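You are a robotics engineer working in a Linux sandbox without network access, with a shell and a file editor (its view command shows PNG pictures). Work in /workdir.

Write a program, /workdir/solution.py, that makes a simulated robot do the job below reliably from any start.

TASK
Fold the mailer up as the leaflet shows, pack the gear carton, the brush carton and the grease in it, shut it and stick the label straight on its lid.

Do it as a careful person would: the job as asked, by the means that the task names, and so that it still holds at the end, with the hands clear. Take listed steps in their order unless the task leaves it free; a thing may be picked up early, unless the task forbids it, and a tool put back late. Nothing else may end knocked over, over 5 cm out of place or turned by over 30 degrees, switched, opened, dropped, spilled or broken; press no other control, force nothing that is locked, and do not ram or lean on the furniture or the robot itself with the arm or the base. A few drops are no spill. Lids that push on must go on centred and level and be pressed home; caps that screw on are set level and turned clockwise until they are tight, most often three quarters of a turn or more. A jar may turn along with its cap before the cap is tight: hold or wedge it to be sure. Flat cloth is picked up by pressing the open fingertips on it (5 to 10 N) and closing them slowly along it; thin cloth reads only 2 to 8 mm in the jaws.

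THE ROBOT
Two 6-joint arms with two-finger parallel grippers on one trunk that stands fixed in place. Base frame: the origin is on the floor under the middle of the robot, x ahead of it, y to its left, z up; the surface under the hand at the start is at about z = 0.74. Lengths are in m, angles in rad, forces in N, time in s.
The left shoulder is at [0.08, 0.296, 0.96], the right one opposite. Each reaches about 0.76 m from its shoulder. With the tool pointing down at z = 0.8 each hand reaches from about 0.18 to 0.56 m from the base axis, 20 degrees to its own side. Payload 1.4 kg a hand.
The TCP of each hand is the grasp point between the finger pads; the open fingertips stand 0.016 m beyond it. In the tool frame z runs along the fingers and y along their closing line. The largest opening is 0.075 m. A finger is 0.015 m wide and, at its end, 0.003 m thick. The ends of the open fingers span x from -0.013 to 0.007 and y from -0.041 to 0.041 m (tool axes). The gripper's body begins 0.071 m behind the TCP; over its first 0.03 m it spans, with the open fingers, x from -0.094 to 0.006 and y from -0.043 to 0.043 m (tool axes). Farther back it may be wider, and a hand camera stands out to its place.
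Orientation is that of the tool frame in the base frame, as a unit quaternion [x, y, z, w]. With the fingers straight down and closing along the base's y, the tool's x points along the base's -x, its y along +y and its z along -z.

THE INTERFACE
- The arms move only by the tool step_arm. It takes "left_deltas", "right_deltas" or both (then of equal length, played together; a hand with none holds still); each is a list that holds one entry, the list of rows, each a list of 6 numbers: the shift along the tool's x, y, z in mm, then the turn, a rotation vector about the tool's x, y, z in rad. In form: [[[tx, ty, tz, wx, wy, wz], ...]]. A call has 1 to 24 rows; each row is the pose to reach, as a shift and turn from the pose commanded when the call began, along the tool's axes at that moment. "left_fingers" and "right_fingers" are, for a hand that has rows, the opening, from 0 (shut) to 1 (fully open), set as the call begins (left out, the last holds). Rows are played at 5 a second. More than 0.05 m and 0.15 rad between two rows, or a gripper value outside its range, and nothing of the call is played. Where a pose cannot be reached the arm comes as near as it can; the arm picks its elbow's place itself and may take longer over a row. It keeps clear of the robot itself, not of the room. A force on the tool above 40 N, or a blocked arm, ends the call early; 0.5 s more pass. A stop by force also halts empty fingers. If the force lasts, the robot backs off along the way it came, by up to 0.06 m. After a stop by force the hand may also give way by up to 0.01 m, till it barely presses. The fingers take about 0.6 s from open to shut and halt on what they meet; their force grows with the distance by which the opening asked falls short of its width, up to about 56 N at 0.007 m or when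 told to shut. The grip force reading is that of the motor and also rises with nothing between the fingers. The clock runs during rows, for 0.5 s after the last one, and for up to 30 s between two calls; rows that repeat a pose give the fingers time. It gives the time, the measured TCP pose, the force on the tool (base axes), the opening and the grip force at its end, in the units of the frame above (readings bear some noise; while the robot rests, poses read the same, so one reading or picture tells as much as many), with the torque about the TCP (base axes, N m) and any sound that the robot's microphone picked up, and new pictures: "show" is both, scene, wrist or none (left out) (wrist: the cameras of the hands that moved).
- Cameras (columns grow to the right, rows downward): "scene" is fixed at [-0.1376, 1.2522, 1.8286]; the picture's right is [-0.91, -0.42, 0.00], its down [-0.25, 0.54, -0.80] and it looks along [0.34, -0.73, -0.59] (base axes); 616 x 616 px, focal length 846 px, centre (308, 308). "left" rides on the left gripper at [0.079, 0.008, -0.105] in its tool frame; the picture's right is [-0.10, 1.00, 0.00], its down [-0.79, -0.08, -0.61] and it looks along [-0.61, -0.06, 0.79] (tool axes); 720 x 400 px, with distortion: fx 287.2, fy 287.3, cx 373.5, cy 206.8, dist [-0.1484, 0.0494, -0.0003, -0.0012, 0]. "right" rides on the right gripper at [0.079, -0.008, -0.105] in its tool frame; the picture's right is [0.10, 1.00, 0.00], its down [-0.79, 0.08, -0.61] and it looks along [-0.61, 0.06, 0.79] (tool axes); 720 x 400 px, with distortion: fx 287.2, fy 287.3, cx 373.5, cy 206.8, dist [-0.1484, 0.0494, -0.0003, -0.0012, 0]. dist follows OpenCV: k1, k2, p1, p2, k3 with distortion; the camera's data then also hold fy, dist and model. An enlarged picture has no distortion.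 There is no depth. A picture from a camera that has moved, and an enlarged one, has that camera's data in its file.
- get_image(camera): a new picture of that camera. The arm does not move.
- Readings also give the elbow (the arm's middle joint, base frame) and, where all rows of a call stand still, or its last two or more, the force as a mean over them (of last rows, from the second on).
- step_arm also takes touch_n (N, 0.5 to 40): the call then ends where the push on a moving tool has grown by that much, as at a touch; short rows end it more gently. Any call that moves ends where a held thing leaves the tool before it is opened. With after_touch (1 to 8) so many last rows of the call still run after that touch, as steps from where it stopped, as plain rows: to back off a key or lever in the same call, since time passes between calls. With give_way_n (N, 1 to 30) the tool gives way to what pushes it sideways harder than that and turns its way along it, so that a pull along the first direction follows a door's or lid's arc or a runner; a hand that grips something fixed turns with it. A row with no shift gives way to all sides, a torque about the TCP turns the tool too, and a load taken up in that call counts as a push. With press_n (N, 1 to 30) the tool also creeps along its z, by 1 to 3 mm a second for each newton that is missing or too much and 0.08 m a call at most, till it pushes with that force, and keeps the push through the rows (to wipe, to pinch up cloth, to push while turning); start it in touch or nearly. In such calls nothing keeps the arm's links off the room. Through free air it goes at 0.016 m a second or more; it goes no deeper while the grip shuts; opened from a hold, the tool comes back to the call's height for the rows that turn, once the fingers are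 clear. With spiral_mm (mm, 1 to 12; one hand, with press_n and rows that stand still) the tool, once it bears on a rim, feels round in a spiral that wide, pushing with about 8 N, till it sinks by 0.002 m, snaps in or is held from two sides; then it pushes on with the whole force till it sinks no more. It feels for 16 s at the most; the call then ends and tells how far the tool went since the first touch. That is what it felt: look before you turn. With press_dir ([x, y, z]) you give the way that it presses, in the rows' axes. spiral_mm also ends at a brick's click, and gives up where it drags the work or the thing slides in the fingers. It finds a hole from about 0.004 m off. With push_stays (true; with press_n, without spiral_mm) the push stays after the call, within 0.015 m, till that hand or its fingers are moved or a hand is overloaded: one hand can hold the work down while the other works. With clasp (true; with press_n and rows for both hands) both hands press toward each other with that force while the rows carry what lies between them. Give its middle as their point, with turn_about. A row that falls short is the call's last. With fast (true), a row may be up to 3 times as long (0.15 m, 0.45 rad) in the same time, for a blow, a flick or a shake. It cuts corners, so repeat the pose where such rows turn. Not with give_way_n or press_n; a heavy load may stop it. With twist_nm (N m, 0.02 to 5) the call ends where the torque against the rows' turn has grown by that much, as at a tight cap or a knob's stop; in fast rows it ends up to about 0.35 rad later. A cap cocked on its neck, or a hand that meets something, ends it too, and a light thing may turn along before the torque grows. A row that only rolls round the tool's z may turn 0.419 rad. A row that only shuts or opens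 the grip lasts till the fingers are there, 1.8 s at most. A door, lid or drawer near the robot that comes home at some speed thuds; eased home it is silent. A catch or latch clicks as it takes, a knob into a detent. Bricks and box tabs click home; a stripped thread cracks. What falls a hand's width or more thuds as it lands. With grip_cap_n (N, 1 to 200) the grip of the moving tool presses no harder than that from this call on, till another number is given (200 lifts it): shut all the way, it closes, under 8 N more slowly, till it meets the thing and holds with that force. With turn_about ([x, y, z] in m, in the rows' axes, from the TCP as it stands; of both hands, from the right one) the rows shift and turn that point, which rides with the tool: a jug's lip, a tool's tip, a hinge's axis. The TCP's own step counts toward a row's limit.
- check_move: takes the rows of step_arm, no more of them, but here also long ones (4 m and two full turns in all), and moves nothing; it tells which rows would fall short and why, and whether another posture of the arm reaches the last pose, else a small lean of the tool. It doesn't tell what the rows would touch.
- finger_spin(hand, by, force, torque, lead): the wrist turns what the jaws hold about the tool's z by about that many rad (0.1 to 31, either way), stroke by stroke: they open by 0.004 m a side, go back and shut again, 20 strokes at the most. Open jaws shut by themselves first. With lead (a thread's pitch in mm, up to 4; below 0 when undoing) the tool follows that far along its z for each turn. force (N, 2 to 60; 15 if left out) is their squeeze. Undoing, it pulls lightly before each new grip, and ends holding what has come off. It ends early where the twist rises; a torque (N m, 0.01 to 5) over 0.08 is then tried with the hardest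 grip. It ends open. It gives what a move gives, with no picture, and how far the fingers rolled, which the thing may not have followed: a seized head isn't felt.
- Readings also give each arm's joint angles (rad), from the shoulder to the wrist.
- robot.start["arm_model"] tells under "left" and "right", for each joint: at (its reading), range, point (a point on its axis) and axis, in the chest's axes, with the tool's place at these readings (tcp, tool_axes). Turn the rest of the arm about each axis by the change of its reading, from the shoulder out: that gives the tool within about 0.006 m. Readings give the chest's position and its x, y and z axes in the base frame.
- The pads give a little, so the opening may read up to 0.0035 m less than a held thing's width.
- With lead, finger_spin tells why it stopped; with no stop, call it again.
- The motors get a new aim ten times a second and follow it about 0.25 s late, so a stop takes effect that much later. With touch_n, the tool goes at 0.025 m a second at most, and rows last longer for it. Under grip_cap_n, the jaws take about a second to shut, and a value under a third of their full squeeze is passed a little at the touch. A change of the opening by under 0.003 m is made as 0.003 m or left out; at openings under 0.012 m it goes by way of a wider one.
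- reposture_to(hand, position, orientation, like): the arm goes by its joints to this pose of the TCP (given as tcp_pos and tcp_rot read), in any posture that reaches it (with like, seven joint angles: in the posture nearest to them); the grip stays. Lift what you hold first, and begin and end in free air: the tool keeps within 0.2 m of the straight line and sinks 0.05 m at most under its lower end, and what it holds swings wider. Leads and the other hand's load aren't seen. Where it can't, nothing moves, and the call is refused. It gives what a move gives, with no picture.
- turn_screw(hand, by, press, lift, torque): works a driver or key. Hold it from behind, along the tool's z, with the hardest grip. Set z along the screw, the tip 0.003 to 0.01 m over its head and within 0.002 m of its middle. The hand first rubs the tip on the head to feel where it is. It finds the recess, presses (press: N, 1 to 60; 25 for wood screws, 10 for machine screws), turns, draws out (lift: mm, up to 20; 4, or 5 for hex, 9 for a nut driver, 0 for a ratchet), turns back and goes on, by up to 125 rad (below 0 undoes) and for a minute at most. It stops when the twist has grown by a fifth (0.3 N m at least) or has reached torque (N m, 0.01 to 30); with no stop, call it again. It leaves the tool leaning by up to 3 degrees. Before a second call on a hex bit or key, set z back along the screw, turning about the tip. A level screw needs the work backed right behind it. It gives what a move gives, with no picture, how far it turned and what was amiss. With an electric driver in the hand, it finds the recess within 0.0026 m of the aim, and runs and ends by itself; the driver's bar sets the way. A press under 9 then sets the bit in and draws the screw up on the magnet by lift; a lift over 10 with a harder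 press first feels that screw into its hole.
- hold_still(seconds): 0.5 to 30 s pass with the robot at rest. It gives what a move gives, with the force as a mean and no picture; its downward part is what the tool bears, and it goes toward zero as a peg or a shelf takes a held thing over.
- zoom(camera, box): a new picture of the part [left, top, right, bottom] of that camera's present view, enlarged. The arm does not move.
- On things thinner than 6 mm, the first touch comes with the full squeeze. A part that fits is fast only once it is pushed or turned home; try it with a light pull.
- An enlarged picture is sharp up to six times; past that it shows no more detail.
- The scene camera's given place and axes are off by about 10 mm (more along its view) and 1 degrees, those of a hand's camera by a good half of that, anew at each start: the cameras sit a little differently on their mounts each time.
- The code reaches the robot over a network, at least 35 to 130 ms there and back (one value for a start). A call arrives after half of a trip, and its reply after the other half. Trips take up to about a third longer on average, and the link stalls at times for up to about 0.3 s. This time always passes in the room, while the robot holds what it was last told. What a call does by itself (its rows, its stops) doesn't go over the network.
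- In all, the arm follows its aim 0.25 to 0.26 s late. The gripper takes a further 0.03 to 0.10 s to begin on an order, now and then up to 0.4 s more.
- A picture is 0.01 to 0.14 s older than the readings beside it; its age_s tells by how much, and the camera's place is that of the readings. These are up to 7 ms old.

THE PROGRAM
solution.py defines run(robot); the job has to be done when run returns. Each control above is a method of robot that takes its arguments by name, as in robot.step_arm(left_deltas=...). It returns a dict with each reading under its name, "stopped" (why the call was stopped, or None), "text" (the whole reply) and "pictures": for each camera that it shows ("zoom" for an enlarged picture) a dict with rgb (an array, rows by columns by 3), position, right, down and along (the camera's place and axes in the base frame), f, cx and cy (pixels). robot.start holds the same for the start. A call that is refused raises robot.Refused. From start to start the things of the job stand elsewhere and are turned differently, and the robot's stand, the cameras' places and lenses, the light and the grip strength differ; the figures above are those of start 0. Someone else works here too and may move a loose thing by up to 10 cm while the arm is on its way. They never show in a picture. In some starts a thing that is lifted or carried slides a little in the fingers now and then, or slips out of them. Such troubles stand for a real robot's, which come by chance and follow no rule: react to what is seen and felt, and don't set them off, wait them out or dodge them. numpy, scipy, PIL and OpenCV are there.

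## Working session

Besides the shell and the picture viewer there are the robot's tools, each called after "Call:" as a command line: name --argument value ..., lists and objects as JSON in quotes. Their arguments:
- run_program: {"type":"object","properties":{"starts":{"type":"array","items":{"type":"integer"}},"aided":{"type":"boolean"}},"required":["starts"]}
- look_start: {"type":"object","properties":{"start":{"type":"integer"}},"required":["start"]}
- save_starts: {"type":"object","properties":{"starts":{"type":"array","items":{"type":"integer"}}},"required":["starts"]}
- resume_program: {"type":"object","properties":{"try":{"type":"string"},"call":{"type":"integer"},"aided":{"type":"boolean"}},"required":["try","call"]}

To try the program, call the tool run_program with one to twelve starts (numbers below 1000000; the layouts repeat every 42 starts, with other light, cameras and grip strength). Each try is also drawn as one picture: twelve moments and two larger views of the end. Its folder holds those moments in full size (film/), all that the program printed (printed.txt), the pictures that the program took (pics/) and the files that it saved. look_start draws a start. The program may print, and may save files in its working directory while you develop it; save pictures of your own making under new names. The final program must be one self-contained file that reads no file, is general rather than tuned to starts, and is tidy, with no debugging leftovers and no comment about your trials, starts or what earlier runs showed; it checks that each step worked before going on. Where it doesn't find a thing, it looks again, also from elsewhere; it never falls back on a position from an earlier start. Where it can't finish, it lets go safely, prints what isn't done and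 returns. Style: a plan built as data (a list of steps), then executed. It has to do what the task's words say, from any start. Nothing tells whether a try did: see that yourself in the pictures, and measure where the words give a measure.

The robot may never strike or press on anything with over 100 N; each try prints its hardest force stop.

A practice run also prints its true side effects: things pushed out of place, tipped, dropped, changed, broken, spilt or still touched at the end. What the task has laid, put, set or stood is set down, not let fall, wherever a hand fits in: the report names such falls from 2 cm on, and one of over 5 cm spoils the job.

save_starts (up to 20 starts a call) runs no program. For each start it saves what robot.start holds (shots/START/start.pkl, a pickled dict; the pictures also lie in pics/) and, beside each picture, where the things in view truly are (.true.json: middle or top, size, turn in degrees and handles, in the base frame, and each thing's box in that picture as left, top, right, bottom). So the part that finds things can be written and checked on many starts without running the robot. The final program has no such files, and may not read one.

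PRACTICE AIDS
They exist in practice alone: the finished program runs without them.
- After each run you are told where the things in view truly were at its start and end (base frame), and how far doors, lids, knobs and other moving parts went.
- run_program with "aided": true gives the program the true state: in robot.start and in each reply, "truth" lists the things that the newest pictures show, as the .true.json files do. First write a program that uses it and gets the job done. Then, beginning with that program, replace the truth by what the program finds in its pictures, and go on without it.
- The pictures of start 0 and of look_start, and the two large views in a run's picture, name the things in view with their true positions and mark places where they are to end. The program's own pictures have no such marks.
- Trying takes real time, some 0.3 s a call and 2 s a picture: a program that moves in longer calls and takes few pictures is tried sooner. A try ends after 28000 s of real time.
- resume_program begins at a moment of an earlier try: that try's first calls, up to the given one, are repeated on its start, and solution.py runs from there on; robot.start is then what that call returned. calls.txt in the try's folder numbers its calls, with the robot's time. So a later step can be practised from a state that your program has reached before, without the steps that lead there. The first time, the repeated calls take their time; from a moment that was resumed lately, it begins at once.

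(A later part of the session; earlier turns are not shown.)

```bash
cd /workdir; cat src/g_moves.py
```

```text
# ---------------------------------------------------------------- folding the walls

def over_finger(under, away, then):
    """The holder lifts its end of the blank, a finger goes under it, and the floor is pressed on the bench again."""
    grip, lean = BRIDGES[0].tip, hinge(np.array([-0.215, 0, 0]), [0, 1, 0], -5.7 * DEG)
    brace = then[1] * [-1, -1, 0]
    return [Move({WORKER: [raised(away, 80), raised(away, 25)]}, fingers={WORKER: 0.0}), Move({HOLDER: grip}, rest=0),
            Move({HOLDER: lean @ grip}, 0.005, lean=lean, span=Bridge.span),
            Move({WORKER: [away, under]}, 0.007),
            Move({HOLDER: [(grip, brace), (grip, brace + press(11))], WORKER: then}, 0.004, lean=np.eye(4))]


def lift_front_moves(angles, peak=78):
    """The finger wedges the wall up by its edge; twice, since a fresh crease is stiff."""
    contact = ("front", (62, -104), (62, -113), {0: (90, 25, -38)})
    path = arc(angles, "front", contact, 28, peak, 3.0, 2.0)
    back = slack(arc(angles, "front", contact, peak - 6, spring_back(peak) - 15))
    under = shifted(path[0][0], 0, -7, 0)
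    away = shifted(under, 0, -22, 0)
    lift = over_finger(under, away, path[0])
    return lift + [Move({WORKER: path[1:]}, 0.006, card={"front": 40}, dwell=1), Move({WORKER: back + [away]}, 0.01)] \
        + lift[1:] + [Move({WORKER: path[1:]}, 0.006, card={"front": peak}, dwell=1),
                      Move({WORKER: back + [shifted(back[-1], 0, -15, 50)]}, 0.012, card={"front": spring_back(peak)})]


def front_moves(angles, peak=148):
    """The finger's flank pushes the wall's edge until the wall is steep, then the fingertips press it down."""
    contact = ("front", (45, -104), (45, -113), {30: (90, 30, -22), 100: (90, 30, -5)})
    path = arc(angles, "front", contact, angles["front"], peak, 2.6, 3.0)
    first = shifted(path[0][0], 0, -8, -2)
    back = slack(arc(angles, "front", contact, peak - 6, spring_back(peak) - 15))
    return [Move({WORKER: [raised(first, 70), raised(first, 8), first]}, fingers={WORKER: 0.0}),
            Move({WORKER: [path[0][0]] + path[:2]}, 0.005), Move({WORKER: path[2:4]}, 0.006),
            Move({WORKER: path[4:8]}, 0.006, card={"front": 85}),
            Move({WORKER: path[8:]}, 0.007, card={"front": peak}, exact=True, dwell=3),
            Move({WORKER: back + [raised(back[-1], 50)]}, 0.015, card={"front": spring_back(peak)})]


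BACK_STANCES = {27: (0, 10, 55), 90: (30, 10, 30), 150: (50, 0, 20)}
TUCK_CONTACT = ("tuck", (55, 242), (77, 242), BACK_STANCES)


def lifting_tuck(angles, last, contact=TUCK_CONTACT, inward=0.7):
    """Path that swings the back wall up by the tuck flap, with a push that keeps the finger under the flap."""
    return [(tip, push + [-inward, 0, 0]) for tip, push in arc({**angles, "lid": 9}, "back", contact, angles["back"], last, 1.2)]


def lift_back_moves(angles, peak=65):
    under = hand_at(62, 242, 6, BACK_STANCES[27])
    back = slack(arc(angles, "back", TUCK_CONTACT, peak, spring_back(peak) - 14))
    return over_finger(under, shifted(under, 38, 0, 0), (under, np.array([-0.7, 0, 0.5]))) \
        + [Move({WORKER: lifting_tuck({**angles, "back": 4}, peak)}, 0.014, card={"back": peak}, dwell=1),
           Move({WORKER: back + [shifted(back[-1], 50, 0, 15)]}, 0.025, card={"back": spring_back(peak)})]


def back_moves(angles, peak=150):
    """The finger lifts the tuck flap from its side, slides down the lid and presses the wall."""
    now, stances = angles["back"], BACK_STANCES
    wall = ("back", (50, 102), (50, 102), stances)
    deep = ("tuck", (36, 240), (77, 240), stances)
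    first = arc(angles, "back", deep, now - 7, now - 7)[0][0]
    away = shifted(first, 62, 0, 3)
    rise = lifting_tuck(angles, 90, deep, 0.3)
    over = [arc({**angles, "lid": 3}, "back", ("lid", (50, y), (82, 222), stances), angle, angle, force)[0]
            for y, angle, force in ((185, 112, 1.0), (170, 124, 1.1), (145, 130, 1.4), (120, 133, 2.0))]
    over += arc(angles, "back", wall, 135, 135, 3.0) + arc(angles, "back", wall, peak, peak, 14)
    back = slack(arc(angles, "back", wall, peak - 6, 125))
    back += slack(arc(angles, "back", ("lid", (50, 185), (82, 222), stances), 112, spring_back(peak) - 15))
    return [Move({WORKER: [raised(away, 60), away, first]}, fingers={WORKER: 0.0}),
            Move({WORKER: rise[:3]}, 0.012), Move({WORKER: rise[3:5]}, 0.012), Move({WORKER: rise[5:]}, 0.016, card={"back": 92}),
            Move({WORKER: over[:-1]}, 0.014, card={"back": 140}),
            Move({WORKER: over[-1]}, 0.014, card={"back": peak}, dwell=3),
            Move({WORKER: back}, 0.02, card={"back": spring_back(peak)}, rest=0),
            Move({WORKER: shifted(back[-1], 60, 0, 20)}, 0.02)]


def ear_moves(angles, end, peak=161):
    """Push an ear round from its outer face, far enough for it to spring back to square."""
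    ear, sign = f"right {end} ear", 1 if end == "back" else -1
    stances = {0: (0, 30, 40), 70: (0, 32, 30), 120: (0, 45, 30)} if end == "back" else {0: (100, 45, 0)}
    contact = (ear, (133, 78 * sign), (133, 92 * sign), stances)
    path = arc(angles, ear, contact, angles[ear], peak, 1.0)
    back = slack(arc(angles, ear, contact, peak - 8, spring_back(peak) - 25))
    first = shifted(path[0][0], 0, 9 * sign, 0)
    if end == "back":
        way_in = [shifted(first, 60, -25, 70), shifted(first, 45, 0, 25), shifted(first, 25, 0, 3)]
    else:
        way_in = [raised(first, 70)]
    return [Move({WORKER: way_in + [first]}, 0.02, fingers={WORKER: 0.0}),
            Move({WORKER: path}, 0.008, card={ear: peak}, exact=True, dwell=2),
            Move({WORKER: back + [shifted(back[-1], 20, -15 * sign, 55)]}, 0.012, card={ear: spring_back(peak)})]


def square_back_moves(angles, peak=93):
    """Folding the ears leaves the back wall leaning; a push on the lid's wing stands it up again."""
    contact = ("right wing", (115, 178), (130, 178), {0: (10, 25, 48)})
    path = arc({**angles, "lid": 6, "right wing": 6}, "back", contact, angles["back"], peak, 0.8)
    first = slack(arc(angles, "back", contact, angles["back"] - 8, angles["back"] - 8))[0]
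    last = slack(arc(angles, "back", contact, 76, 76))[0]
    return [Move({WORKER: [shifted(first, 60, -50, 30), shifted(first, 45, 0, 15), first]}, fingers={WORKER: 0.0}),
            Move({WORKER: path}, 0.014, card={"back": peak}, exact=True),
            Move({WORKER: [last, shifted(last, 50, 0, 15)]}, 0.012, card={"back": 87})]


SIDE_CONTACT = ("right inner", (190, -10), (212, -10), {15: (0, 25, 40), 50: (0, 30, 42), 90: (0, 38, 22)})


def raise_side_moves(angles):
    """The holder tips the box back so that a finger gets under the side flap's end and swings it upright."""
    grip, give = WALL_PINCH.tip, 0 if angles["left inner"] > 45 else 12
    tipped = [tilted(HALF_DEPTH, -24 * share) @ hinge(np.array([0, -HALF_DEPTH * MM, 0]), [1, 0, 0], give * share * DEG) @ grip
              for share in (0, 0.5, 1)]
    path = arc(angles, "right outer", SIDE_CONTACT, 14, 97, 0.9, 0.4)
    back = slack(arc(angles, "right outer", SIDE_CONTACT, 85, 35))
    under = hand_at(198, -26, 7, (0, 25, 42))
    away = shifted(under, 36, 0, 0)
    return [Move({WORKER: [raised(away, 100), raised(away, 50)]}, fingers={WORKER: 0.0}),
            Move({HOLDER: tipped}, 0.006, lean=tilted(HALF_DEPTH, -24)),
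            Move({WORKER: [away, under]}, 0.01),
            Move({HOLDER: [tipped[2], tipped[1], raised(grip, 2)], WORKER: [under, raised(under, 5), path[0]]}, 0.005,
                 card={"right outer": 14}, lean=np.eye(4)),
            Move({HOLDER: (grip, press(8))}),
            Move({WORKER: path}, 0.014, card={"right outer": 97}, dwell=2),
            Move({WORKER: back + [shifted(back[-1], 15, 0, 60)]}, 0.025, card={"right outer": 50})]


def astride(width):
    return hand_at(96.5 - width / 2, -6, 20, (0, 38, 0), (3, 0))


def roll_side_moves(angles):
    """One finger rolls the inner wall over and down, the other comes down behind the outer wall; then they shut."""
    wide = 52

    def rolled(roll):
        top = min(0.7 * roll, 88)
        return {"right outer": 91, "right top": top, "right inner": roll - top}

    def rolling(roll, width=wide, reach=191):
        frame = panel_frames(rolled(roll))["right inner"]
        x, _, z = apply(frame, np.array([reach, 0, -1.4]) * MM) / MM + [0, 0, 1.4]
        pad = x + np.interp(roll, (60, 110), (2.5, 0))
        tip = hand_at(pad, -6, z, (0, 38, np.interp(roll, (0, 70), (22, 0))), (3, width / 2))
        return tip, np.interp(roll, (0, 40), (1, 2.2)) * frame[:3, 2] if roll < 125 else press(2.5)

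    flat = {**angles, "right top": 0, "right inner": 0}
    rise = [(tip @ pose([0, -wide / 2 * MM, 0]), push)
            for tip, push in arc(flat, "right outer", SIDE_CONTACT, min(angles["right outer"], 55) - 7, 91, 0.8)]
    first = rise[0][0]
    return [Move({WORKER: [shifted(first, 45, 0, 45), shifted(first, 25, 0, 15), first]},
                 fingers={WORKER: wide * MM}, grip_cap_n=200),
            Move({WORKER: rise}, 0.014, card=rolled(0)),
            Move({WORKER: [rolling(roll) for roll in range(10, 51, 10)]}, 0.007, card=rolled(50)),
            Move({WORKER: [rolling(roll) for roll in range(60, 101, 10)]}, 0.007, card=rolled(100)),
            Move({WORKER: rolling(120, 48, 195)}, 0.005, {WORKER: 0.048}),
            Move({WORKER: rolling(138, 42, 200)}, 0.005, {WORKER: 0.042}),
            Move({WORKER: rolling(152, 36, 206)}, 0.005, {WORKER: 0.036}),
            Move({WORKER: (astride(27), press(1))}, 0.003, {WORKER: 0.027}),
            Move({WORKER: (astride(19), press(1))}, 0.003, {WORKER: 0.019}, {"right outer": 90, "right top": 82, "right inner": 98})]


def seat_moves(squeeze, width):
    """Bear down on the rolled wall and ease the grip: the sliding fingers draw the tabs into their slots."""
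    grip = astride(12)
    return [Move({WORKER: astride(14)}, 0.003, {WORKER: 0.014}, clicks=2),
            Move({WORKER: (grip, press(2))}, fingers={WORKER: 0.0}, span=(0.005, 0.018), clicks=2, grip_cap_n=20, rest=4),
            Move({WORKER: (grip, press(12))}, clicks=2),
            Move({WORKER: (grip, press(12))}, fingers={WORKER: 0.0}, clicks=2, grip_cap_n=squeeze, rest=4),
            Move({WORKER: (grip, press(6))}, 0.003, {WORKER: width * MM}, clicks=2, grip_cap_n=200, rest=3),
            Move({WORKER: grip}, dwell=1, clicks=2)]


def lock_side_moves(angles):
    grip = astride(12)
    return roll_side_moves(angles) + [move for ease in ((5, 12), (3, 11), (7, 13), (4, 10)) for move in seat_moves(*ease)] \
        + [Move({WORKER: grip}, fingers={WORKER: 0.028}, grip_cap_n=200, rest=2),
           Move({WORKER: [raised(grip, 50), raised(grip, 95)]}, 0.02)]


# ---------------------------------------------------------------- packing

def hover_move(grasp, width):
    return Move({WORKER: raised(grasp, 70)}, fingers={WORKER: min(width + 0.026, 0.075)}, grip_cap_n=200, rest=2)


def pick_moves(grasp, width):
    return [Move({WORKER: raised(grasp, 35)}, rest=0), Move({WORKER: grasp}, 0.008),
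            Move({WORKER: grasp}, fingers={WORKER: 0.0}, span=(width - 0.007, width + 0.003), grip_cap_n=18, rest=6),
            Move({WORKER: [raised(grasp, 15), raised(grasp, 35)]}, 0.015, span=(width - 0.007, width + 0.003), carrying=True)]


def put_moves(grasp, width, rise):
    return [Move({WORKER: [raised(grasp, rise), raised(grasp, 15)]}, 0.02, carrying=True),
            Move({WORKER: (grasp, press(1))}, 0.004, carrying=True),
            Move({WORKER: grasp}, fingers={WORKER: width + 0.008}, grip_cap_n=200, rest=2),
            Move({WORKER: [raised(grasp, 25), raised(grasp, max(rise, 60))]}, 0.015)]


# ---------------------------------------------------------------- wings, tuck flap and lid

def wing_moves(angles, peak=152):
    """Push a wing round from behind, far enough for it to spring back to about square."""
    wing = "right wing"
    contact = (wing, (121, 181), (130, 181), {0: (90, 45, 0), 90: (75, 45, -12), 150: (55, 50, -15)})
    path = arc(angles, wing, contact, angles[wing], peak, 1.8)
    back = slack(arc(angles, wing, contact, peak - 8, spring_back(peak) - 25))
    first = shifted(path[0][0], 0, 10, 0)
    return [Move({WORKER: [shifted(first, 60, -30, 20), shifted(first, 45, 0, 10), first]}, 0.02, {WORKER: 0.0}),
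            Move({WORKER: path}, 0.008, card={wing: peak}, exact=True, dwell=2),
            Move({WORKER: back + [shifted(back[-1], 50, -20, 20)]}, 0.012, card={wing: spring_back(peak)})]


def bend_tuck_moves(angles, peak=74):
    rest = spring_back(peak)
    return [Move({HOLDER: [(TUCK_PINCH.bent(bend), press(3)) for bend in np.linspace(0, peak, 9)]}, 0.012,
                 card={"tuck": peak}, dwell=2),
            Move({HOLDER: [TUCK_PINCH.bent(bend) for bend in np.linspace(peak, rest, 5)]}, 0.012, card={"tuck": rest})]


def on_tuck(angles, lid, tuck, force=0.0):
    """The worker's fingertips on the tuck flap's face; the push has a part toward the crease, to hold the lid up."""
    frame = panel_frames({**angles, "lid": lid, "tuck": tuck})["tuck"]
    tip = behind(frame, "tuck", (0, 255), (0, 275), (75, 50, -15))
    return tip, force * (frame[:3, 2] - frame[:3, 1] * max(0.0, np.cos(tuck * DEG)))


def lower_lid_moves(angles):
    """Swing the lid down far enough for it to spring back to half open."""
    now = angles["tuck"]
    first = on_tuck(angles, angles["lid"] - 4, now)[0]
    down = [on_tuck(angles, lid, now + lid / 6, 0.3 + lid / 110) for lid in np.linspace(angles["lid"], 76, 9)]
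    up = [on_tuck(angles, lid, now)[0] for lid in (66, 55, 42, 34)]
    return [Move({WORKER: [shifted(first, 110, 0, 25), shifted(first, 30, 0, 20), first]}, 0.02, {WORKER: 0.0}),
            Move({WORKER: down}, 0.014, card={"lid": 76}, dwell=1),
            Move({WORKER: up + [shifted(up[-1], 20, -45, 0)]}, 0.014, card={"lid": 41})]


def curl_tuck_moves(angles, peak=114):
    """The finger's flank pushes the tuck flap's edge toward the lid's hinge, which bends the flap under."""
    def on_edge(lid, tuck, force=0.0):
        edge = apply(panel_frames({**angles, "lid": lid, "tuck": tuck})["tuck"], [0, 0.2755, 0])
        tip = hand_at(-14, edge[1] / MM - 7, edge[2] / MM - 14, (90, 40, -6))
        return tip, force * unit(np.array([0, HALF_DEPTH, WALL]) * MM - edge)

    path = [on_edge(*stage) for stage in np.linspace((angles["lid"], angles["tuck"], 0.8), (42, peak, 2.8), 9)]
    back = [on_edge(*stage)[0] for stage in np.linspace((42, peak), (42, spring_back(peak) - 10), 4)]
    first = shifted(path[0][0], 0, -12, 0)
    return [Move({WORKER: [raised(first, 40), first]}, 0.015, {WORKER: 0.0}),
            Move(BACKSTOP.bracing(path[:5]), 0.005), Move(BACKSTOP.bracing(path[5:]), 0.005, card={"tuck": peak}, dwell=1),
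            Move(BACKSTOP.bracing(back + [shifted(back[-1], 0, -15, 0), shifted(back[-1], 0, -15, 45)]), 0.01,
                 card={"tuck": spring_back(peak)})]


def tuck_in_moves(angles, peak=116):
    """One finger curls the flap by its edge and leads it in behind the front wall, while the other takes the lid down."""
    def leading(y, z, width, roll=-20):
        return hand_at(-4, y, z, (85, 48, roll), (CORNER[0], width / 2))

    def curling(lid, tuck, roll, force):
        edge = apply(panel_frames({**angles, "lid": lid, "tuck": tuck})["tuck"], [0, 0.2755, 0])
        tip = leading(edge[1] / MM - 1.4 - roll / 4.5, edge[2] / MM - 10, 74, roll)
        return tip, force * unit(np.array([0, HALF_DEPTH, WALL]) * MM - edge)

    curl = [curling(*stage) for stage in np.linspace((angles["lid"], angles["tuck"], -6, 0.8), (45, peak, -20, 2.8), 9)]
    first = shifted(curl[0][0], 0, -12, 0)
    moves = [Move({WORKER: [raised(first, 45), first]}, 0.012, {WORKER: 0.074}),
             Move(BACKSTOP.bracing(curl[:5]), 0.005), Move(BACKSTOP.bracing(curl[5:]), 0.005, card={"lid": 45, "tuck": peak})]
    for y, z, width, forth, down in ((-38, 79, 62, 2.6, 0.8), (-42, 73, 52, 2.4, 1.5), (-44, 66, 46, 1.6, 2.5)):
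        last = leading(y + 0.6 * (peak - 116), z, width)
        moves.append(Move(BACKSTOP.bracing((last, np.array([0, forth, -down]))), 0.003, {WORKER: width * MM}))
    return moves + [Move(BACKSTOP.bracing([shifted(last, 0, -12, 3), shifted(last, 0, -20, 15), shifted(last, 0, -24, 55)]),
                         0.006, card={"lid": 70, "tuck": 102})]


def press_lid_moves(angles):
    contact = ("lid", (0, 208), (0, 208), {0: (60, 35, -10)})
    path = arc({**angles, "tuck": 95}, "lid", contact, angles["lid"] - 6, 90, 2.0)
    return [Move({WORKER: [shifted(path[0][0], 0, -45, 15), raised(path[0][0], 15)]}, 0.02, {WORKER: 0.0}),
            Move({WORKER: path}, 0.005, card={"lid": 91, "tuck": 88}), Move({WORKER: (path[-1][0], press(5))}, 0.005, dwell=2),
            Move({WORKER: [path[-1][0], raised(path[-1][0], 40)]}, 0.008)]


# ---------------------------------------------------------------- the label
# Label frame: origin in the middle of the end that stands out over the feeder, y along the label, z up.

LABEL_WIDTH, LABEL_LENGTH = 0.056, 0.080
LID_TOP = pose([0, 0, 57.2 * MM], turn([2.2 * DEG, 0, 0]))
LABEL_MIDDLE = 20.7


def label_pinch(reach, rise, slope, skew):
    """Fingertip pose in the label frame: so far in from the end and so high (mm), pointing down the slope."""
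    return pose(np.array([0, reach, rise]) * MM, hand_axes(90, skew, slope - 90))


def take_label_moves(slope, skew):
    pinch = label_pinch(15, 2, slope, skew)
    away = shifted(pinch, 0, -30, 0)
    return [Move({WORKER: [raised(away, 30), away]}, fingers={WORKER: 0.024}, grip_cap_n=200),
            Move({WORKER: pinch}, 0.005),
            Move({WORKER: pinch}, fingers={WORKER: 0.0}, rest=5),
            Move({WORKER: shifted(pinch, 0, 0, 15)}, 0.003),
            Move({WORKER: shifted(pinch, 0, 10, 40)}, 0.004),
            Move({WORKER: shifted(pinch, 0, 10, 85)}, 0.005)]


def lay_label_moves(place, skew, free=69.0, slope=48):
    """Set the label's far end down, lower the rest about it and draw the lower finger out from under it."""
    def holding(angle, *shift):
        at = label_pinch(80 - free * np.cos(angle * DEG) + (slope - angle) / 40, free * np.sin(angle * DEG), slope - 3, skew)
        return place @ (shifted(at @ pose([0, -0.005, 0]), *shift) if shift else at)

    touch = holding(slope + 2)
    return [Move({WORKER: [raised(touch, 30), raised(touch, 10)]}, 0.02, carrying=True),
            Move({WORKER: [holding(angle) for angle in np.linspace(slope + 2, 5, 7)]}, 0.003, carrying=True),
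            Move({WORKER: holding(5, 0, 0, 0)}, fingers={WORKER: 0.01}, rest=2),
            Move({WORKER: holding(5, 0, -12, -1)}, 0.002), Move({WORKER: holding(5, 0, -30, 0)}, 0.003),
            Move({WORKER: holding(5, 0, -35, 50)}, 0.02)]


def smooth_label_moves(place):
    """Dab the label down from its far end to its near end."""
    tips = [pose(apply(place, [0, y * MM, 0])) @ hand_at(0, 0, 1.4, (0, 15, 0), CORNER) for y in (72, 56, 40, 24, 7)]
    moves = [Move({WORKER: raised(tips[0], 40)}, fingers={WORKER: 0.028})]
    for tip in tips:
        moves += [Move({WORKER: raised(tip, 10)}, 0.02, rest=0), Move({WORKER: [tip, (tip, press(4))]}, 0.005),
                  Move({WORKER: [tip, raised(tip, 10)]}, 0.01, rest=0)]
    return moves + [Move({WORKER: raised(tips[-1], 50)})]
```

```bash
cd /workdir; cat src/f_hand.py src/hh_grasp.py; cat dev/fitt.py dev/data.py
```

```text
# ---------------------------------------------------------------- moves at the box
# One hand works and the other holds. Moves are written for the box's right side, in mm in the box frame with
# z above the bench; a Cast gives them to the real hands and mirrors them for the left side.

WORKER, HOLDER = "worker", "holder"
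CORNER = (6, 0)
ON_CARD = (0.0005, 0.007)
MIRROR = np.diag([-1.0, 1, 1, 1])


class Move:
    """Paths of the hands, with the pace and the options to play them by. Card and lean tell how the mailer is
    folded and tilted at their end; span is the opening that a good grip then reads. An exact move is corrected
    till it arrives, a firm one must meet resistance, and one with clicks is left out once so many were heard.
    Taps are the offsets at which the fingertips then feel for the floor's slots."""

    def __init__(self, paths, pace=0.03, fingers=None, card=None, lean=None, dwell=0.0,
                 exact=False, firm=False, span=None, clicks=None, taps=(), **options):
        self.paths = {name: waypoints(path) for name, path in paths.items()}
        self.pace, self.fingers, self.card, self.lean, self.dwell = pace, fingers or {}, card or {}, lean, dwell
        self.exact, self.firm, self.span, self.clicks, self.taps, self.options = exact, firm, span, clicks, taps, options


class Cast(namedtuple("Cast", "worker side")):
    """The hand that works, and whether the moves are played as written (1) or mirrored (-1)."""

    def hand(self, role):
        return self.worker if role == WORKER else other_hand(self.worker)

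    def angles(self, angles):
        swap = {"left": "right", "right": "left"} if self.side < 0 else {}
        return {" ".join(swap.get(word, word) for word in name.split()): angle for name, angle in angles.items()}

    def tip(self, tip):
        return tip if self.side > 0 else MIRROR @ tip @ np.diag([1.0, -1, 1, 1])

    def moves(self, moves):
        cast = [copy(move) for move in moves]
        for move in cast:
            move.paths = {self.hand(role): [(self.tip(tip), push * [self.side, 1, 1]) for tip, push in path]
                          for role, path in move.paths.items()}
            move.fingers = {self.hand(role): width for role, width in move.fingers.items()}
            move.card = self.angles(move.card)
        return cast


CASTS = [Cast(hand, side) for hand in HANDS for side in (1, -1)]


def _shut_fingers():
    """Points on the shut fingers in the fingertip frame."""
    sections = np.array([(0, -5, 6, 2.5), (30, -36, 8, 6), (48, -52, 8, 14), (66, -95, 8, 24), (87, -95, 8, 24)])
    points = []
    for up in np.r_[0:30:1.5, 30:88:4]:
        x0, x1, thick = (np.interp(up, sections[:, 0], sections[:, k]) for k in (1, 2, 3))
        points += [(x, y, -up) for x in np.linspace(x0, x1, 4) for y in (0, thick, -thick)]
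    return np.array(points) * MM


SHUT_FINGERS = _shut_fingers()


def hand_axes(facing, pitch=0.0, roll=0.0):
    """Tool axes in the box frame. Facing 0 looks to the back, 90 to the left; pitch leans the fingertips
    the way the hand faces, roll to the left of that."""
    upright = turn(UP * (90 + facing) * DEG) @ np.diag([-1.0, 1.0, -1.0])
    return upright @ turn([-roll * DEG, 0, 0]) @ turn([0, -pitch * DEG, 0])


def hand_at(x, y, z, axes, point=(0, 0)):
    """Fingertip pose in the box frame that puts this point of the fingertips at the place."""
    return pose(np.array([x, y, z]) * MM - UP * CARD / 2, hand_axes(*axes)) @ pose([-point[0] * MM, -point[1] * MM, 0])


def behind(frame, panel, spot, edge, axes):
    """Fingertip pose at which the shut fingers touch a panel's outer face. The tips aim at a spot of the flat
    pattern, or nearer to the edge beyond it where the edge would else meet the fingers high up."""
    for x, y in np.linspace(spot, edge, 30):
        tip = pose(apply(frame, [x * MM, y * MM, 0]), hand_axes(*axes))
        points = apply(inverse(frame) @ tip, SHUT_FINGERS)
        depth = np.where(_inside(PANELS[panel][3], points[:, :2] / MM), points[:, 2], -1.0)
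        if SHUT_FINGERS[depth.argmax(), 2] > -23 * MM:
            break
    tip[:3, 3] -= frame[:3, 2] * (depth.max() + CARD / 2)
    return tip


def shifted(tip, x, y, z):
    return pose(np.array([x, y, z]) * MM) @ tip


def raised(tip, rise):
    return shifted(tip, 0, 0, rise)


def press(newtons):
    return np.array([0.0, 0.0, -newtons])


def slack(path):
    return [tip for tip, _ in path]


def spring_back(peak):
    """The angle that a crease keeps after being folded to this one."""
    return 0.6 * (peak - 8)


def tilted(y, angle):
    """The box tilted about a line on the bench that runs across it."""
    return hinge(np.array([0, y * MM, -CARD / 2]), [1, 0, 0], angle * DEG)


def arc(angles, crease, contact, first, last, force=0.0, grip=0.0):
    """Path that folds a crease from one angle to another by pushing on a panel.
    While the panel is low, a push toward the crease keeps its edge from sliding down the finger."""
    panel, spot, edge, stances = contact
    path = []
    for angle in np.linspace(first, last, int(np.ceil(abs(last - first) / 8)) + 1):
        frame = panel_frames({**angles, crease: angle})[panel]
        axes = [np.interp(angle, list(stances), values) for values in zip(*stances.values())]
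        inward = np.cross(frame[:3, :3] @ np.r_[PANELS[crease][2], 0], frame[:3, 2])
        push = force * frame[:3, 2] + grip * max(np.cos(angle * DEG), 0) * inward
        path.append((behind(frame, panel, spot, edge, axes), push))
    return path


# ---------------------------------------------------------------- ways to hold the mailer

class Hold:
    """Take and leave give a hold's moves; effort is its cost to the router when it's taken just to carry."""
    roles, effort, tip = (HOLDER,), 1.0, None

    def carry(self, shifts):
        """Take the mailer through these shifts of its frame, just off the bench."""
        path = [raised(shift @ self.tip, 6) for shift in [np.eye(4)] + shifts]
        return Move({HOLDER: path + [shifts[-1] @ self.tip]}, 0.012, carrying=True)


class Bridge(Hold):
    """A pinch on the floor's card between two slots, with the fingertips' corners in the slots."""
    effort, span = 1.5, (0.031, 0.037)

    def __init__(self, x):
        self.tip = hand_at(x + 0.8, 0, 0.5, (-90, 32, 0), CORNER)

    def take(self, angles):
        down = raised(self.tip, 1.5)
        return [Move({HOLDER: [raised(down, 70), raised(down, 8)]}, fingers={HOLDER: 0.048}, grip_cap_n=200),
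                Move({HOLDER: raised(down, 3)}, 0.004, taps=(-5, 0.7, 2.2, -0.8, 3.7, -2.3, 5.2, 1.4)),
                Move({HOLDER: (down, press(5))}, fingers={HOLDER: 0.0}, span=self.span, grip_cap_n=30, rest=8),
                Move({HOLDER: self.tip})]

    def leave(self, angles):
        return [Move({HOLDER: self.tip}, fingers={HOLDER: 0.05}, grip_cap_n=200, rest=2),
                Move({HOLDER: [raised(self.tip, 10), raised(self.tip, 70)]}, 0.02)]


class Pin(Hold):
    """Both fingertips press the card on the bench; the press builds up in stages."""

    def __init__(self, tip, width):
        self.tip, self.width = tip, width

    def take(self, angles):
        return [Move({HOLDER: [raised(self.tip, 80), raised(self.tip, 8)]}, fingers={HOLDER: self.width}, grip_cap_n=200),
                Move({HOLDER: self.tip}, 0.006, rest=0)] \
            + [Move({HOLDER: (self.tip, press(force))}, 0.006, firm=True) for force in (5, 10, 15)]

    def leave(self, angles):
        return [Move({HOLDER: [self.tip, raised(self.tip, 8)]}, 0.006), Move({HOLDER: raised(self.tip, 80)})]


class WallPinch(Hold):
    """A pinch on the front wall, which stands the box firmly on the bench."""
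    effort = 0.8
    tip = hand_at(-52, -HALF_DEPTH, 37, (-90, 30, 0))

    def take(self, angles):
        over = shifted(self.tip, 0, -50 * np.cos(angles["front"] * DEG), 0)
        return [Move({HOLDER: [raised(over, 80), raised(over, 30)]}, fingers={HOLDER: 0.032}, grip_cap_n=200),
                Move({HOLDER: over}, 0.01),
                Move({HOLDER: [blend(over, self.tip, 0.5), self.tip]}, 0.002, {HOLDER: 0.0}, {"front": 90}, span=ON_CARD, rest=4),
                Move({HOLDER: (self.tip, press(8))}, 0.005)]

    def leave(self, angles):
        return [Move({HOLDER: self.tip}), Move({HOLDER: self.tip}, fingers={HOLDER: 0.028}, rest=2),
                Move({HOLDER: [raised(self.tip, 30), raised(self.tip, 80)]}, 0.02)]


class TuckPinch(Hold):
    """A pinch on the tuck flap of the upright lid."""
    tip = hand_at(-35, HALF_DEPTH, 190, (-90, 35, 0))

    def bent(self, bend):
        return self.riding({"back": 90, "lid": -bend / 8, "tuck": bend})

    def riding(self, angles):
        return panel_frames(angles)["tuck"] @ inverse(panel_frames({"back": 90})["tuck"]) @ self.tip

    def take(self, angles):
        over = pose(self.riding(angles)[:3, 3], self.tip[:3, :3])
        return [Move({HOLDER: [shifted(over, -50, 0, 35), shifted(over, -25, 0, 15)]}, fingers={HOLDER: 0.05}, grip_cap_n=200),
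                Move({HOLDER: over}, 0.012),
                Move({HOLDER: [blend(over, self.tip, 0.5), self.tip]}, 0.004, {HOLDER: 0.0}, {"lid": 0, "tuck": 0},
                     span=ON_CARD, rest=4),
                Move({HOLDER: (self.tip, press(4))}, 0.005)]

    def leave(self, angles):
        tip = self.bent(angles["tuck"] if angles["tuck"] > 15 else 0)
        return [Move({HOLDER: tip}, 0.012), Move({HOLDER: tip}, fingers={HOLDER: 0.03}, rest=2),
                Move({HOLDER: [tip @ pose([0, 0, -0.06]), shifted(tip, -90, -40, 30)]}, 0.02)]


class Backstop(Hold):
    """A finger behind the back wall, so that the box can be pushed from the front."""
    tip = hand_at(0, HALF_DEPTH + 7, 30, (-90, 30, 0), (0, -21))

    def take(self, angles):
        way = [shifted(self.tip, -150, 15, 90), shifted(self.tip, -40, 15, 30), shifted(self.tip, 0, 8, 0)]
        return [Move({HOLDER: way}, 0.02, {HOLDER: 0.042}, grip_cap_n=200), Move({HOLDER: self.tip}, 0.004)]

    def leave(self, angles):
        return [Move({HOLDER: [shifted(self.tip, 0, 12, 10), shifted(self.tip, -150, 15, 90)]}, 0.02)]

    def bracing(self, path):
        """The worker's path, with the holder pushing back from behind the box."""
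        path = waypoints(path)
        return {WORKER: path, HOLDER: [(self.tip, np.array([0, -push[1], 0])) for _, push in path]}


class Clasp(Hold):
    """Both hands' shut fingers on the ends of the closed box, to slide it."""
    roles = (WORKER, HOLDER)
    tip = hand_at(97.5, 0, 22, (0, 20, 22))

    def paths(self, stages):
        """Both hands' paths through stages of (the box's shift, mm out, mm up, squeeze)."""
        return {role: [(shift @ cast.tip(shifted(self.tip, out, 0, up)), shift[:3, 0] * -cast.side * squeeze)
                       for shift, out, up, squeeze in stages]
                for role, cast in ((WORKER, Cast("right", 1)), (HOLDER, Cast("left", -1)))}

    def take(self, angles):
        return [Move(self.paths([(np.eye(4), 25, 60, 0), (np.eye(4), 12, 0, 0)]), 0.02, {WORKER: 0.0, HOLDER: 0.0}),
                Move(self.paths([(np.eye(4), 0, 0, 0), (np.eye(4), 0, 0, 4)]), 0.005)]

    def carry(self, shifts):
        return Move(self.paths([(shift, 0, 0, 4) for shift in shifts]), 0.008)

    def leave(self, angles):
        return [Move(self.paths([(np.eye(4), 0, 0, 0), (np.eye(4), 15, 0, 0), (np.eye(4), 25, 60, 0)]), 0.012)]


BRIDGES = [Bridge(86), Bridge(-86)]
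FLOOR_PIN = Pin(hand_at(-30, 29, 3, (-90, 35, 0), CORNER), 0.044)
FLAP_PIN = Pin(hand_at(-190, 0, 3, (0, 15, 0), CORNER), 0.036)
WALL_PINCH, TUCK_PINCH, BACKSTOP, CLASP = WallPinch(), TuckPinch(), Backstop(), Clasp()


# ---------------------------------------------------------------- gripping the items and the label

PACKER, LABELLER, PACK_PITCH = "left", "right", 20
Grasp = namedtuple("Grasp", "tip width")
Pinch = namedtuple("Pinch", "cast slope skew")


def item_grasps(size, packing):
    """Grasps in an item's frame. To go into the box, a carton is gripped by its ends."""
    facings = range(0, 360, 30) if size[0] == size[1] else (90, 270) if packing else (0, 90, 180, 270)
    return [Grasp(pose(UP * (5 + pitch / 15) * MM, tool_axes(facing, pitch, facing)), size[0 if facing % 180 == 90 else 1])
            for facing in facings for pitch in ((PACK_PITCH,) if packing else (5, 20, 35, 45))]


def grasp_margins(room, name, grasp, places, boxes, angles):
    """The margins of a grasp for each of these places of the item and each of these poses of the mailer."""
    margins = np.ones((len(places), len(boxes)))
    others = [item.block for other, item in room.items.items() if other != name]
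    card = [block for block in card_blocks(angles) if block.top > 0.008]
    for rise in (0, 70):
        q, leeway = room.postures(PACKER, raised(places @ grasp.tip, rise))
        margins = np.minimum(margins, leeway[:, None])
        alive = margins.max(1) > 0
        if alive.any():
            balls = room.arms[PACKER].linkage.balls(q[alive], hand_balls(min(grasp.width + 0.026, 0.075)))
            local = np.repeat(balls[:, None, 4:], len(boxes), 1)
            local[..., :3] = (local[..., :3] - boxes[:, None, :3, 3]) @ boxes[:, :3, :3]
            to_card = least_gaps(card, local.reshape(-1, *local.shape[2:])).reshape(-1, len(boxes))
            to_room = np.minimum(room.gaps(balls), 2 * least_gaps(others, balls))
            margins[alive] = np.minimum(np.minimum(margins[alive], to_card), to_room[:, None])
    return margins


def packing_margins(room, name, places, boxes, angles):
    return np.max([grasp_margins(room, name, grasp, places, boxes, angles)
                   for grasp in item_grasps(room.items[name].size, True)], 0)


def packing_grasp(room, name):
    """The best grasp that takes an item from where it lies into the box; None if there is none."""
    item = room.items[name]
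    rated = [(grasp_margins(room, name, grasp, item.frame[None], room.box[None], room.angles)[0, 0], grasp)
             for grasp in item_grasps(item.size, True)]
    margin, grasp = max(rated, key=lambda pair: pair[0])
    return grasp if margin > 0.002 else None


def side_place(room, name, box, angles, sweeps):
    """A grasp, and a place to take an item to that is clear of the sweeps (rehearsals with poses of the mailer)
    and from which it can be packed with the mailer at this pose and these angles."""
    item = room.items[name]
    grid = np.mgrid[room.edge + 0.06:0.66:0.025, -0.05:0.6:0.025, 0:np.pi:np.pi / 8].reshape(3, -1).T
    places = pose(-UP * CARD / 2) @ flat_poses(grid[grid[:, 0] > 0.23])
    margins = packing_margins(room, name, places, box[None], angles)[:, 0]
    for other, thing in room.items.items():
        if other != name:
            margins = np.minimum(margins, np.linalg.norm(places[:, :2, 3] - thing.frame[:2, 3], axis=1) - 0.085)
    places, margins = places[margins > 0], margins[margins > 0]
    for rehearsal, boxes in sweeps:
        for local in np.linalg.inv(places) @ boxes[:, None]:
            margins = np.minimum(margins, rehearsal.footprint_margins(Thing(np.eye(4), item.size), local))
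    places, margins, best = places[margins > 0], margins[margins > 0], (np.inf, None, None)
    distances = np.linalg.norm(places[:, :2, 3] - item.frame[:2, 3], axis=1)
    for grasp in item_grasps(item.size, False):
        picking = grasp_margins(room, name, grasp, item.frame[None], room.box[None], room.angles)[0, 0]
        if picking > 0 and len(places):
            putting = grasp_margins(room, name, grasp, places, room.box[None], room.angles)[:, 0]
            costs = penalty(picking) + penalty(np.minimum(margins, putting)) + 0.3 * distances
            best = min(best, (costs.min(), grasp, places[costs.argmin()]), key=lambda way: way[0])
    if best[1] is None:
        raise Failed(f"the {name} can't be gripped where it lies")
    return best[1:]


def label_pinch_for(room):
    """The flattest and straightest pinch with which the hand gets at the label."""
    bare = copy(room)
    bare.feeder = None

    def cost(pinch):
        margin = Rehearsal(pinch.cast.moves(take_label_moves(pinch.slope, pinch.skew))).margins(bare, room.label[None])[0]
        return 2 * penalty(margin) + ((pinch.slope - 40) / 20) ** 2 + (pinch.skew / 40) ** 2 + 0.05 * (pinch.cast.side < 0)

    return min((Pinch(Cast(LABELLER, side), slope, skew) for side in (1, -1) for slope in (40, 50, 60, 70)
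                for skew in (0, -15, -30, -45, 15)), key=cost)
exec(open('/workdir/dev/data.py').read())
import time
def short(k): return ''.join(w[0] for w in k.split()) if ' ' in k else k
def sightings(r):
    balls=np.vstack(list(r['balls'].values())).astype(float)
    return [Sighting(view_of(v),balls,1.0 if v['camera'] not in r['holders'] or len(r['views'])==2 else 2.5) for v in r['views']]
def err(r,f):
    D=inverse(r['tbox'])@f.flat; return np.r_[D[:2,3]*1e3,heading(D)/DEG]
def load_all(runs): return [r for run in runs for r in records(run) if r['kind']=='measure']
def show(r,f,path='/tmp/m.png'):
    ims=[]
    for s,o in zip(f.sightings,f.offsets):
        k=2; im=cv2.resize(s.view.rgb,None,fx=k,fy=k,interpolation=cv2.INTER_CUBIC)
        e=s.edges(f.box@nudge(o),panel_stack(f.angles),np.ones(len(EDGE_PANELS),bool)); _,_,vote=s.match(e,3)
        for u,v,ol in zip(e.pixels,vote,e.outline): cv2.circle(im,tuple(int(x) for x in (u+.5)*k),3 if ol else 2,(0,255,255) if v>0.05 else (255,0,0) if v<-0.05 else (255,255,0),-1)
        ims.append(im)
    if path: sheet(ims,3,path,400)
    return ims
def locked(r):
    a=r['tangles']; return [f'{s} {p}' for s in HANDS if a.get(s+' inner',0)>90 and a.get(s+' top',0)>76 for p in('outer','top','inner')]
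def fit(r,mode,S=None):
    S=S or sightings(r); box,angles=r['box'],dict(r['angles']); rng=np.random.default_rng(r['n']); L=locked(r)
    angles.update({k:r['tangles'].get(k,90) for k in L})
    if mode=='wrong':
        for k in r['creases']:
            if k not in L: angles[k]=0 if r['tangles'].get(k,0)>45 else 90
        box=box@flat_pose(*rng.normal(size=2)*0.003,rng.normal()*DEG)
    if mode=='moved':
        a=rng.uniform(0,7); d=rng.uniform(0.015,0.1); box=box@flat_pose(d*np.cos(a),d*np.sin(a),rng.uniform(-20,20)*DEG)
    f=MailerFit(S,box,angles,r['creases'],L); f.first=f.agreement
    if f.agreement<0.8 or f.score<60: f=max([f]+[MailerFit(S,b,angles,r['creases'],L) for b in likely_places(S,box,angles)],key=lambda f:f.score); f.first=-1
    return f
def job(a):
    r,mode=a; t0=time.time(); f=fit(r,mode); e=err(r,f); seen={NAMES[k] for v in r['views'] for k in v['truth'] if k in NAMES}
    bad=' '.join(f'{short(k)}{"*"*(k in r["creases"])}={a:.0f}({r["tangles"][k]:.0f})' for k,a in f.angles.items() if k in seen and abs(a-r['tangles'][k])>(4 if k in('back','lid') else 7 if 'top' not in k and 'inner' not in k else 20))
    sup=min([f.support[k] for k in r['creases'] if 'top' not in k and 'inner' not in k]+[99]) if len(r['creases'])<5 else 99
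    return dict(e=e,t=time.time()-t0,score=f.score,ag=f.agreement,sup=sup,text=f"{r['run'][-2:]} {r['n']} {e.round(1)} sc {f.score:.0f} ag {f.agreement:.2f} sup {sup:.0f} {'reloc' if f.first<0 else ''} {bad}",bad=bad)
if __name__=='__main__':
    from multiprocessing import Pool
    mode=sys.argv[1]; R=load_all(sys.argv[2:])
    if mode=='wrong': R=[r for r in R if r['creases']]
    if mode=='moved': R=[r for r in R if not r['holders']][::2]
    O=Pool(2).map(job,[(r,mode) for r in R],1); E=np.array([o['e'] for o in O])
    for o in O:
        if o['bad'] or np.abs(o['e']*[1,1,3]).max()>3.5 or o['ag']<0.82 or o['sup']<6: print(o['text'])
    print(len(O),'rms',np.sqrt((E**2).mean(0)),'time',np.mean([o['t'] for o in O]).round(2),'score',np.percentile([o['score'] for o in O],[0,5,50]),'ag',np.percentile([o['ag'] for o in O],[0,5,50]))
exec(open('/workdir/dev/lib.py').read())
import glob,json,pickle
from PIL import Image
def records(run):
    d=f'/workdir/runs/{run}'; out=[]
    calls=[int(l.split()[0]) for l in open(d+'/calls.txt') if l.split()[-1] in('get_image','zoom')]
    files=sorted([f for f in glob.glob(d+'/pics/*.png') if not os.path.basename(f).startswith('000')],key=lambda f:int(os.path.basename(f).split('_')[0]))
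    fn=dict(zip(calls[-len(files):],files))
    with open(d+'/records.pkl','rb') as f:
        try:
            while 1:
                r=pickle.load(f); r['run']=run
                for v in r['views']: v['file']=fn[v['call']]
                out.append(r)
        except EOFError: pass
    return out
def view_of(v):
    p=json.load(open(v['file'][:-4]+'.json')); p['rgb']=np.array(Image.open(v['file']).convert('RGB')); w=View(p); w.frame=v['frame']; w.camera=v['camera']; return w
def overlay(view,box,angles,colour=(0,255,255),img=None,k=1):
    img=cv2.resize(view.rgb,None,fx=k,fy=k,interpolation=cv2.INTER_CUBIC) if img is None else img
    fr={n:box@f for n,f in panel_frames(angles).items()}
    for n,(*_,o) in PANELS.items():
        p,_=_edge_samples(o,2.5); P=apply(fr[n],np.c_[p*MM,0*p[:,0]]); P=P[~card_hides(fr,view.frame[:3,3],P,2*MM)]
        for u in view.project(P):
            if np.isfinite(u).all(): cv2.circle(img,(int((u[0]+.5)*k),int((u[1]+.5)*k)),0,colour,-1)
    return img
def sheet(imgs,cols,path,h=400):
    imgs=[cv2.resize(i,None,fx=h/i.shape[0],fy=h/i.shape[0],interpolation=cv2.INTER_AREA) if i.shape[0]!=h else i for i in imgs]
    rows=[np.hstack(imgs[i:i+cols]) for i in range(0,len(imgs),cols)]; w=max(r.shape[1] for r in rows)
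    Image.fromarray(np.vstack([np.pad(r,((0,0),(0,w-r.shape[1]),(0,0))) for r in rows])).save(path)
```

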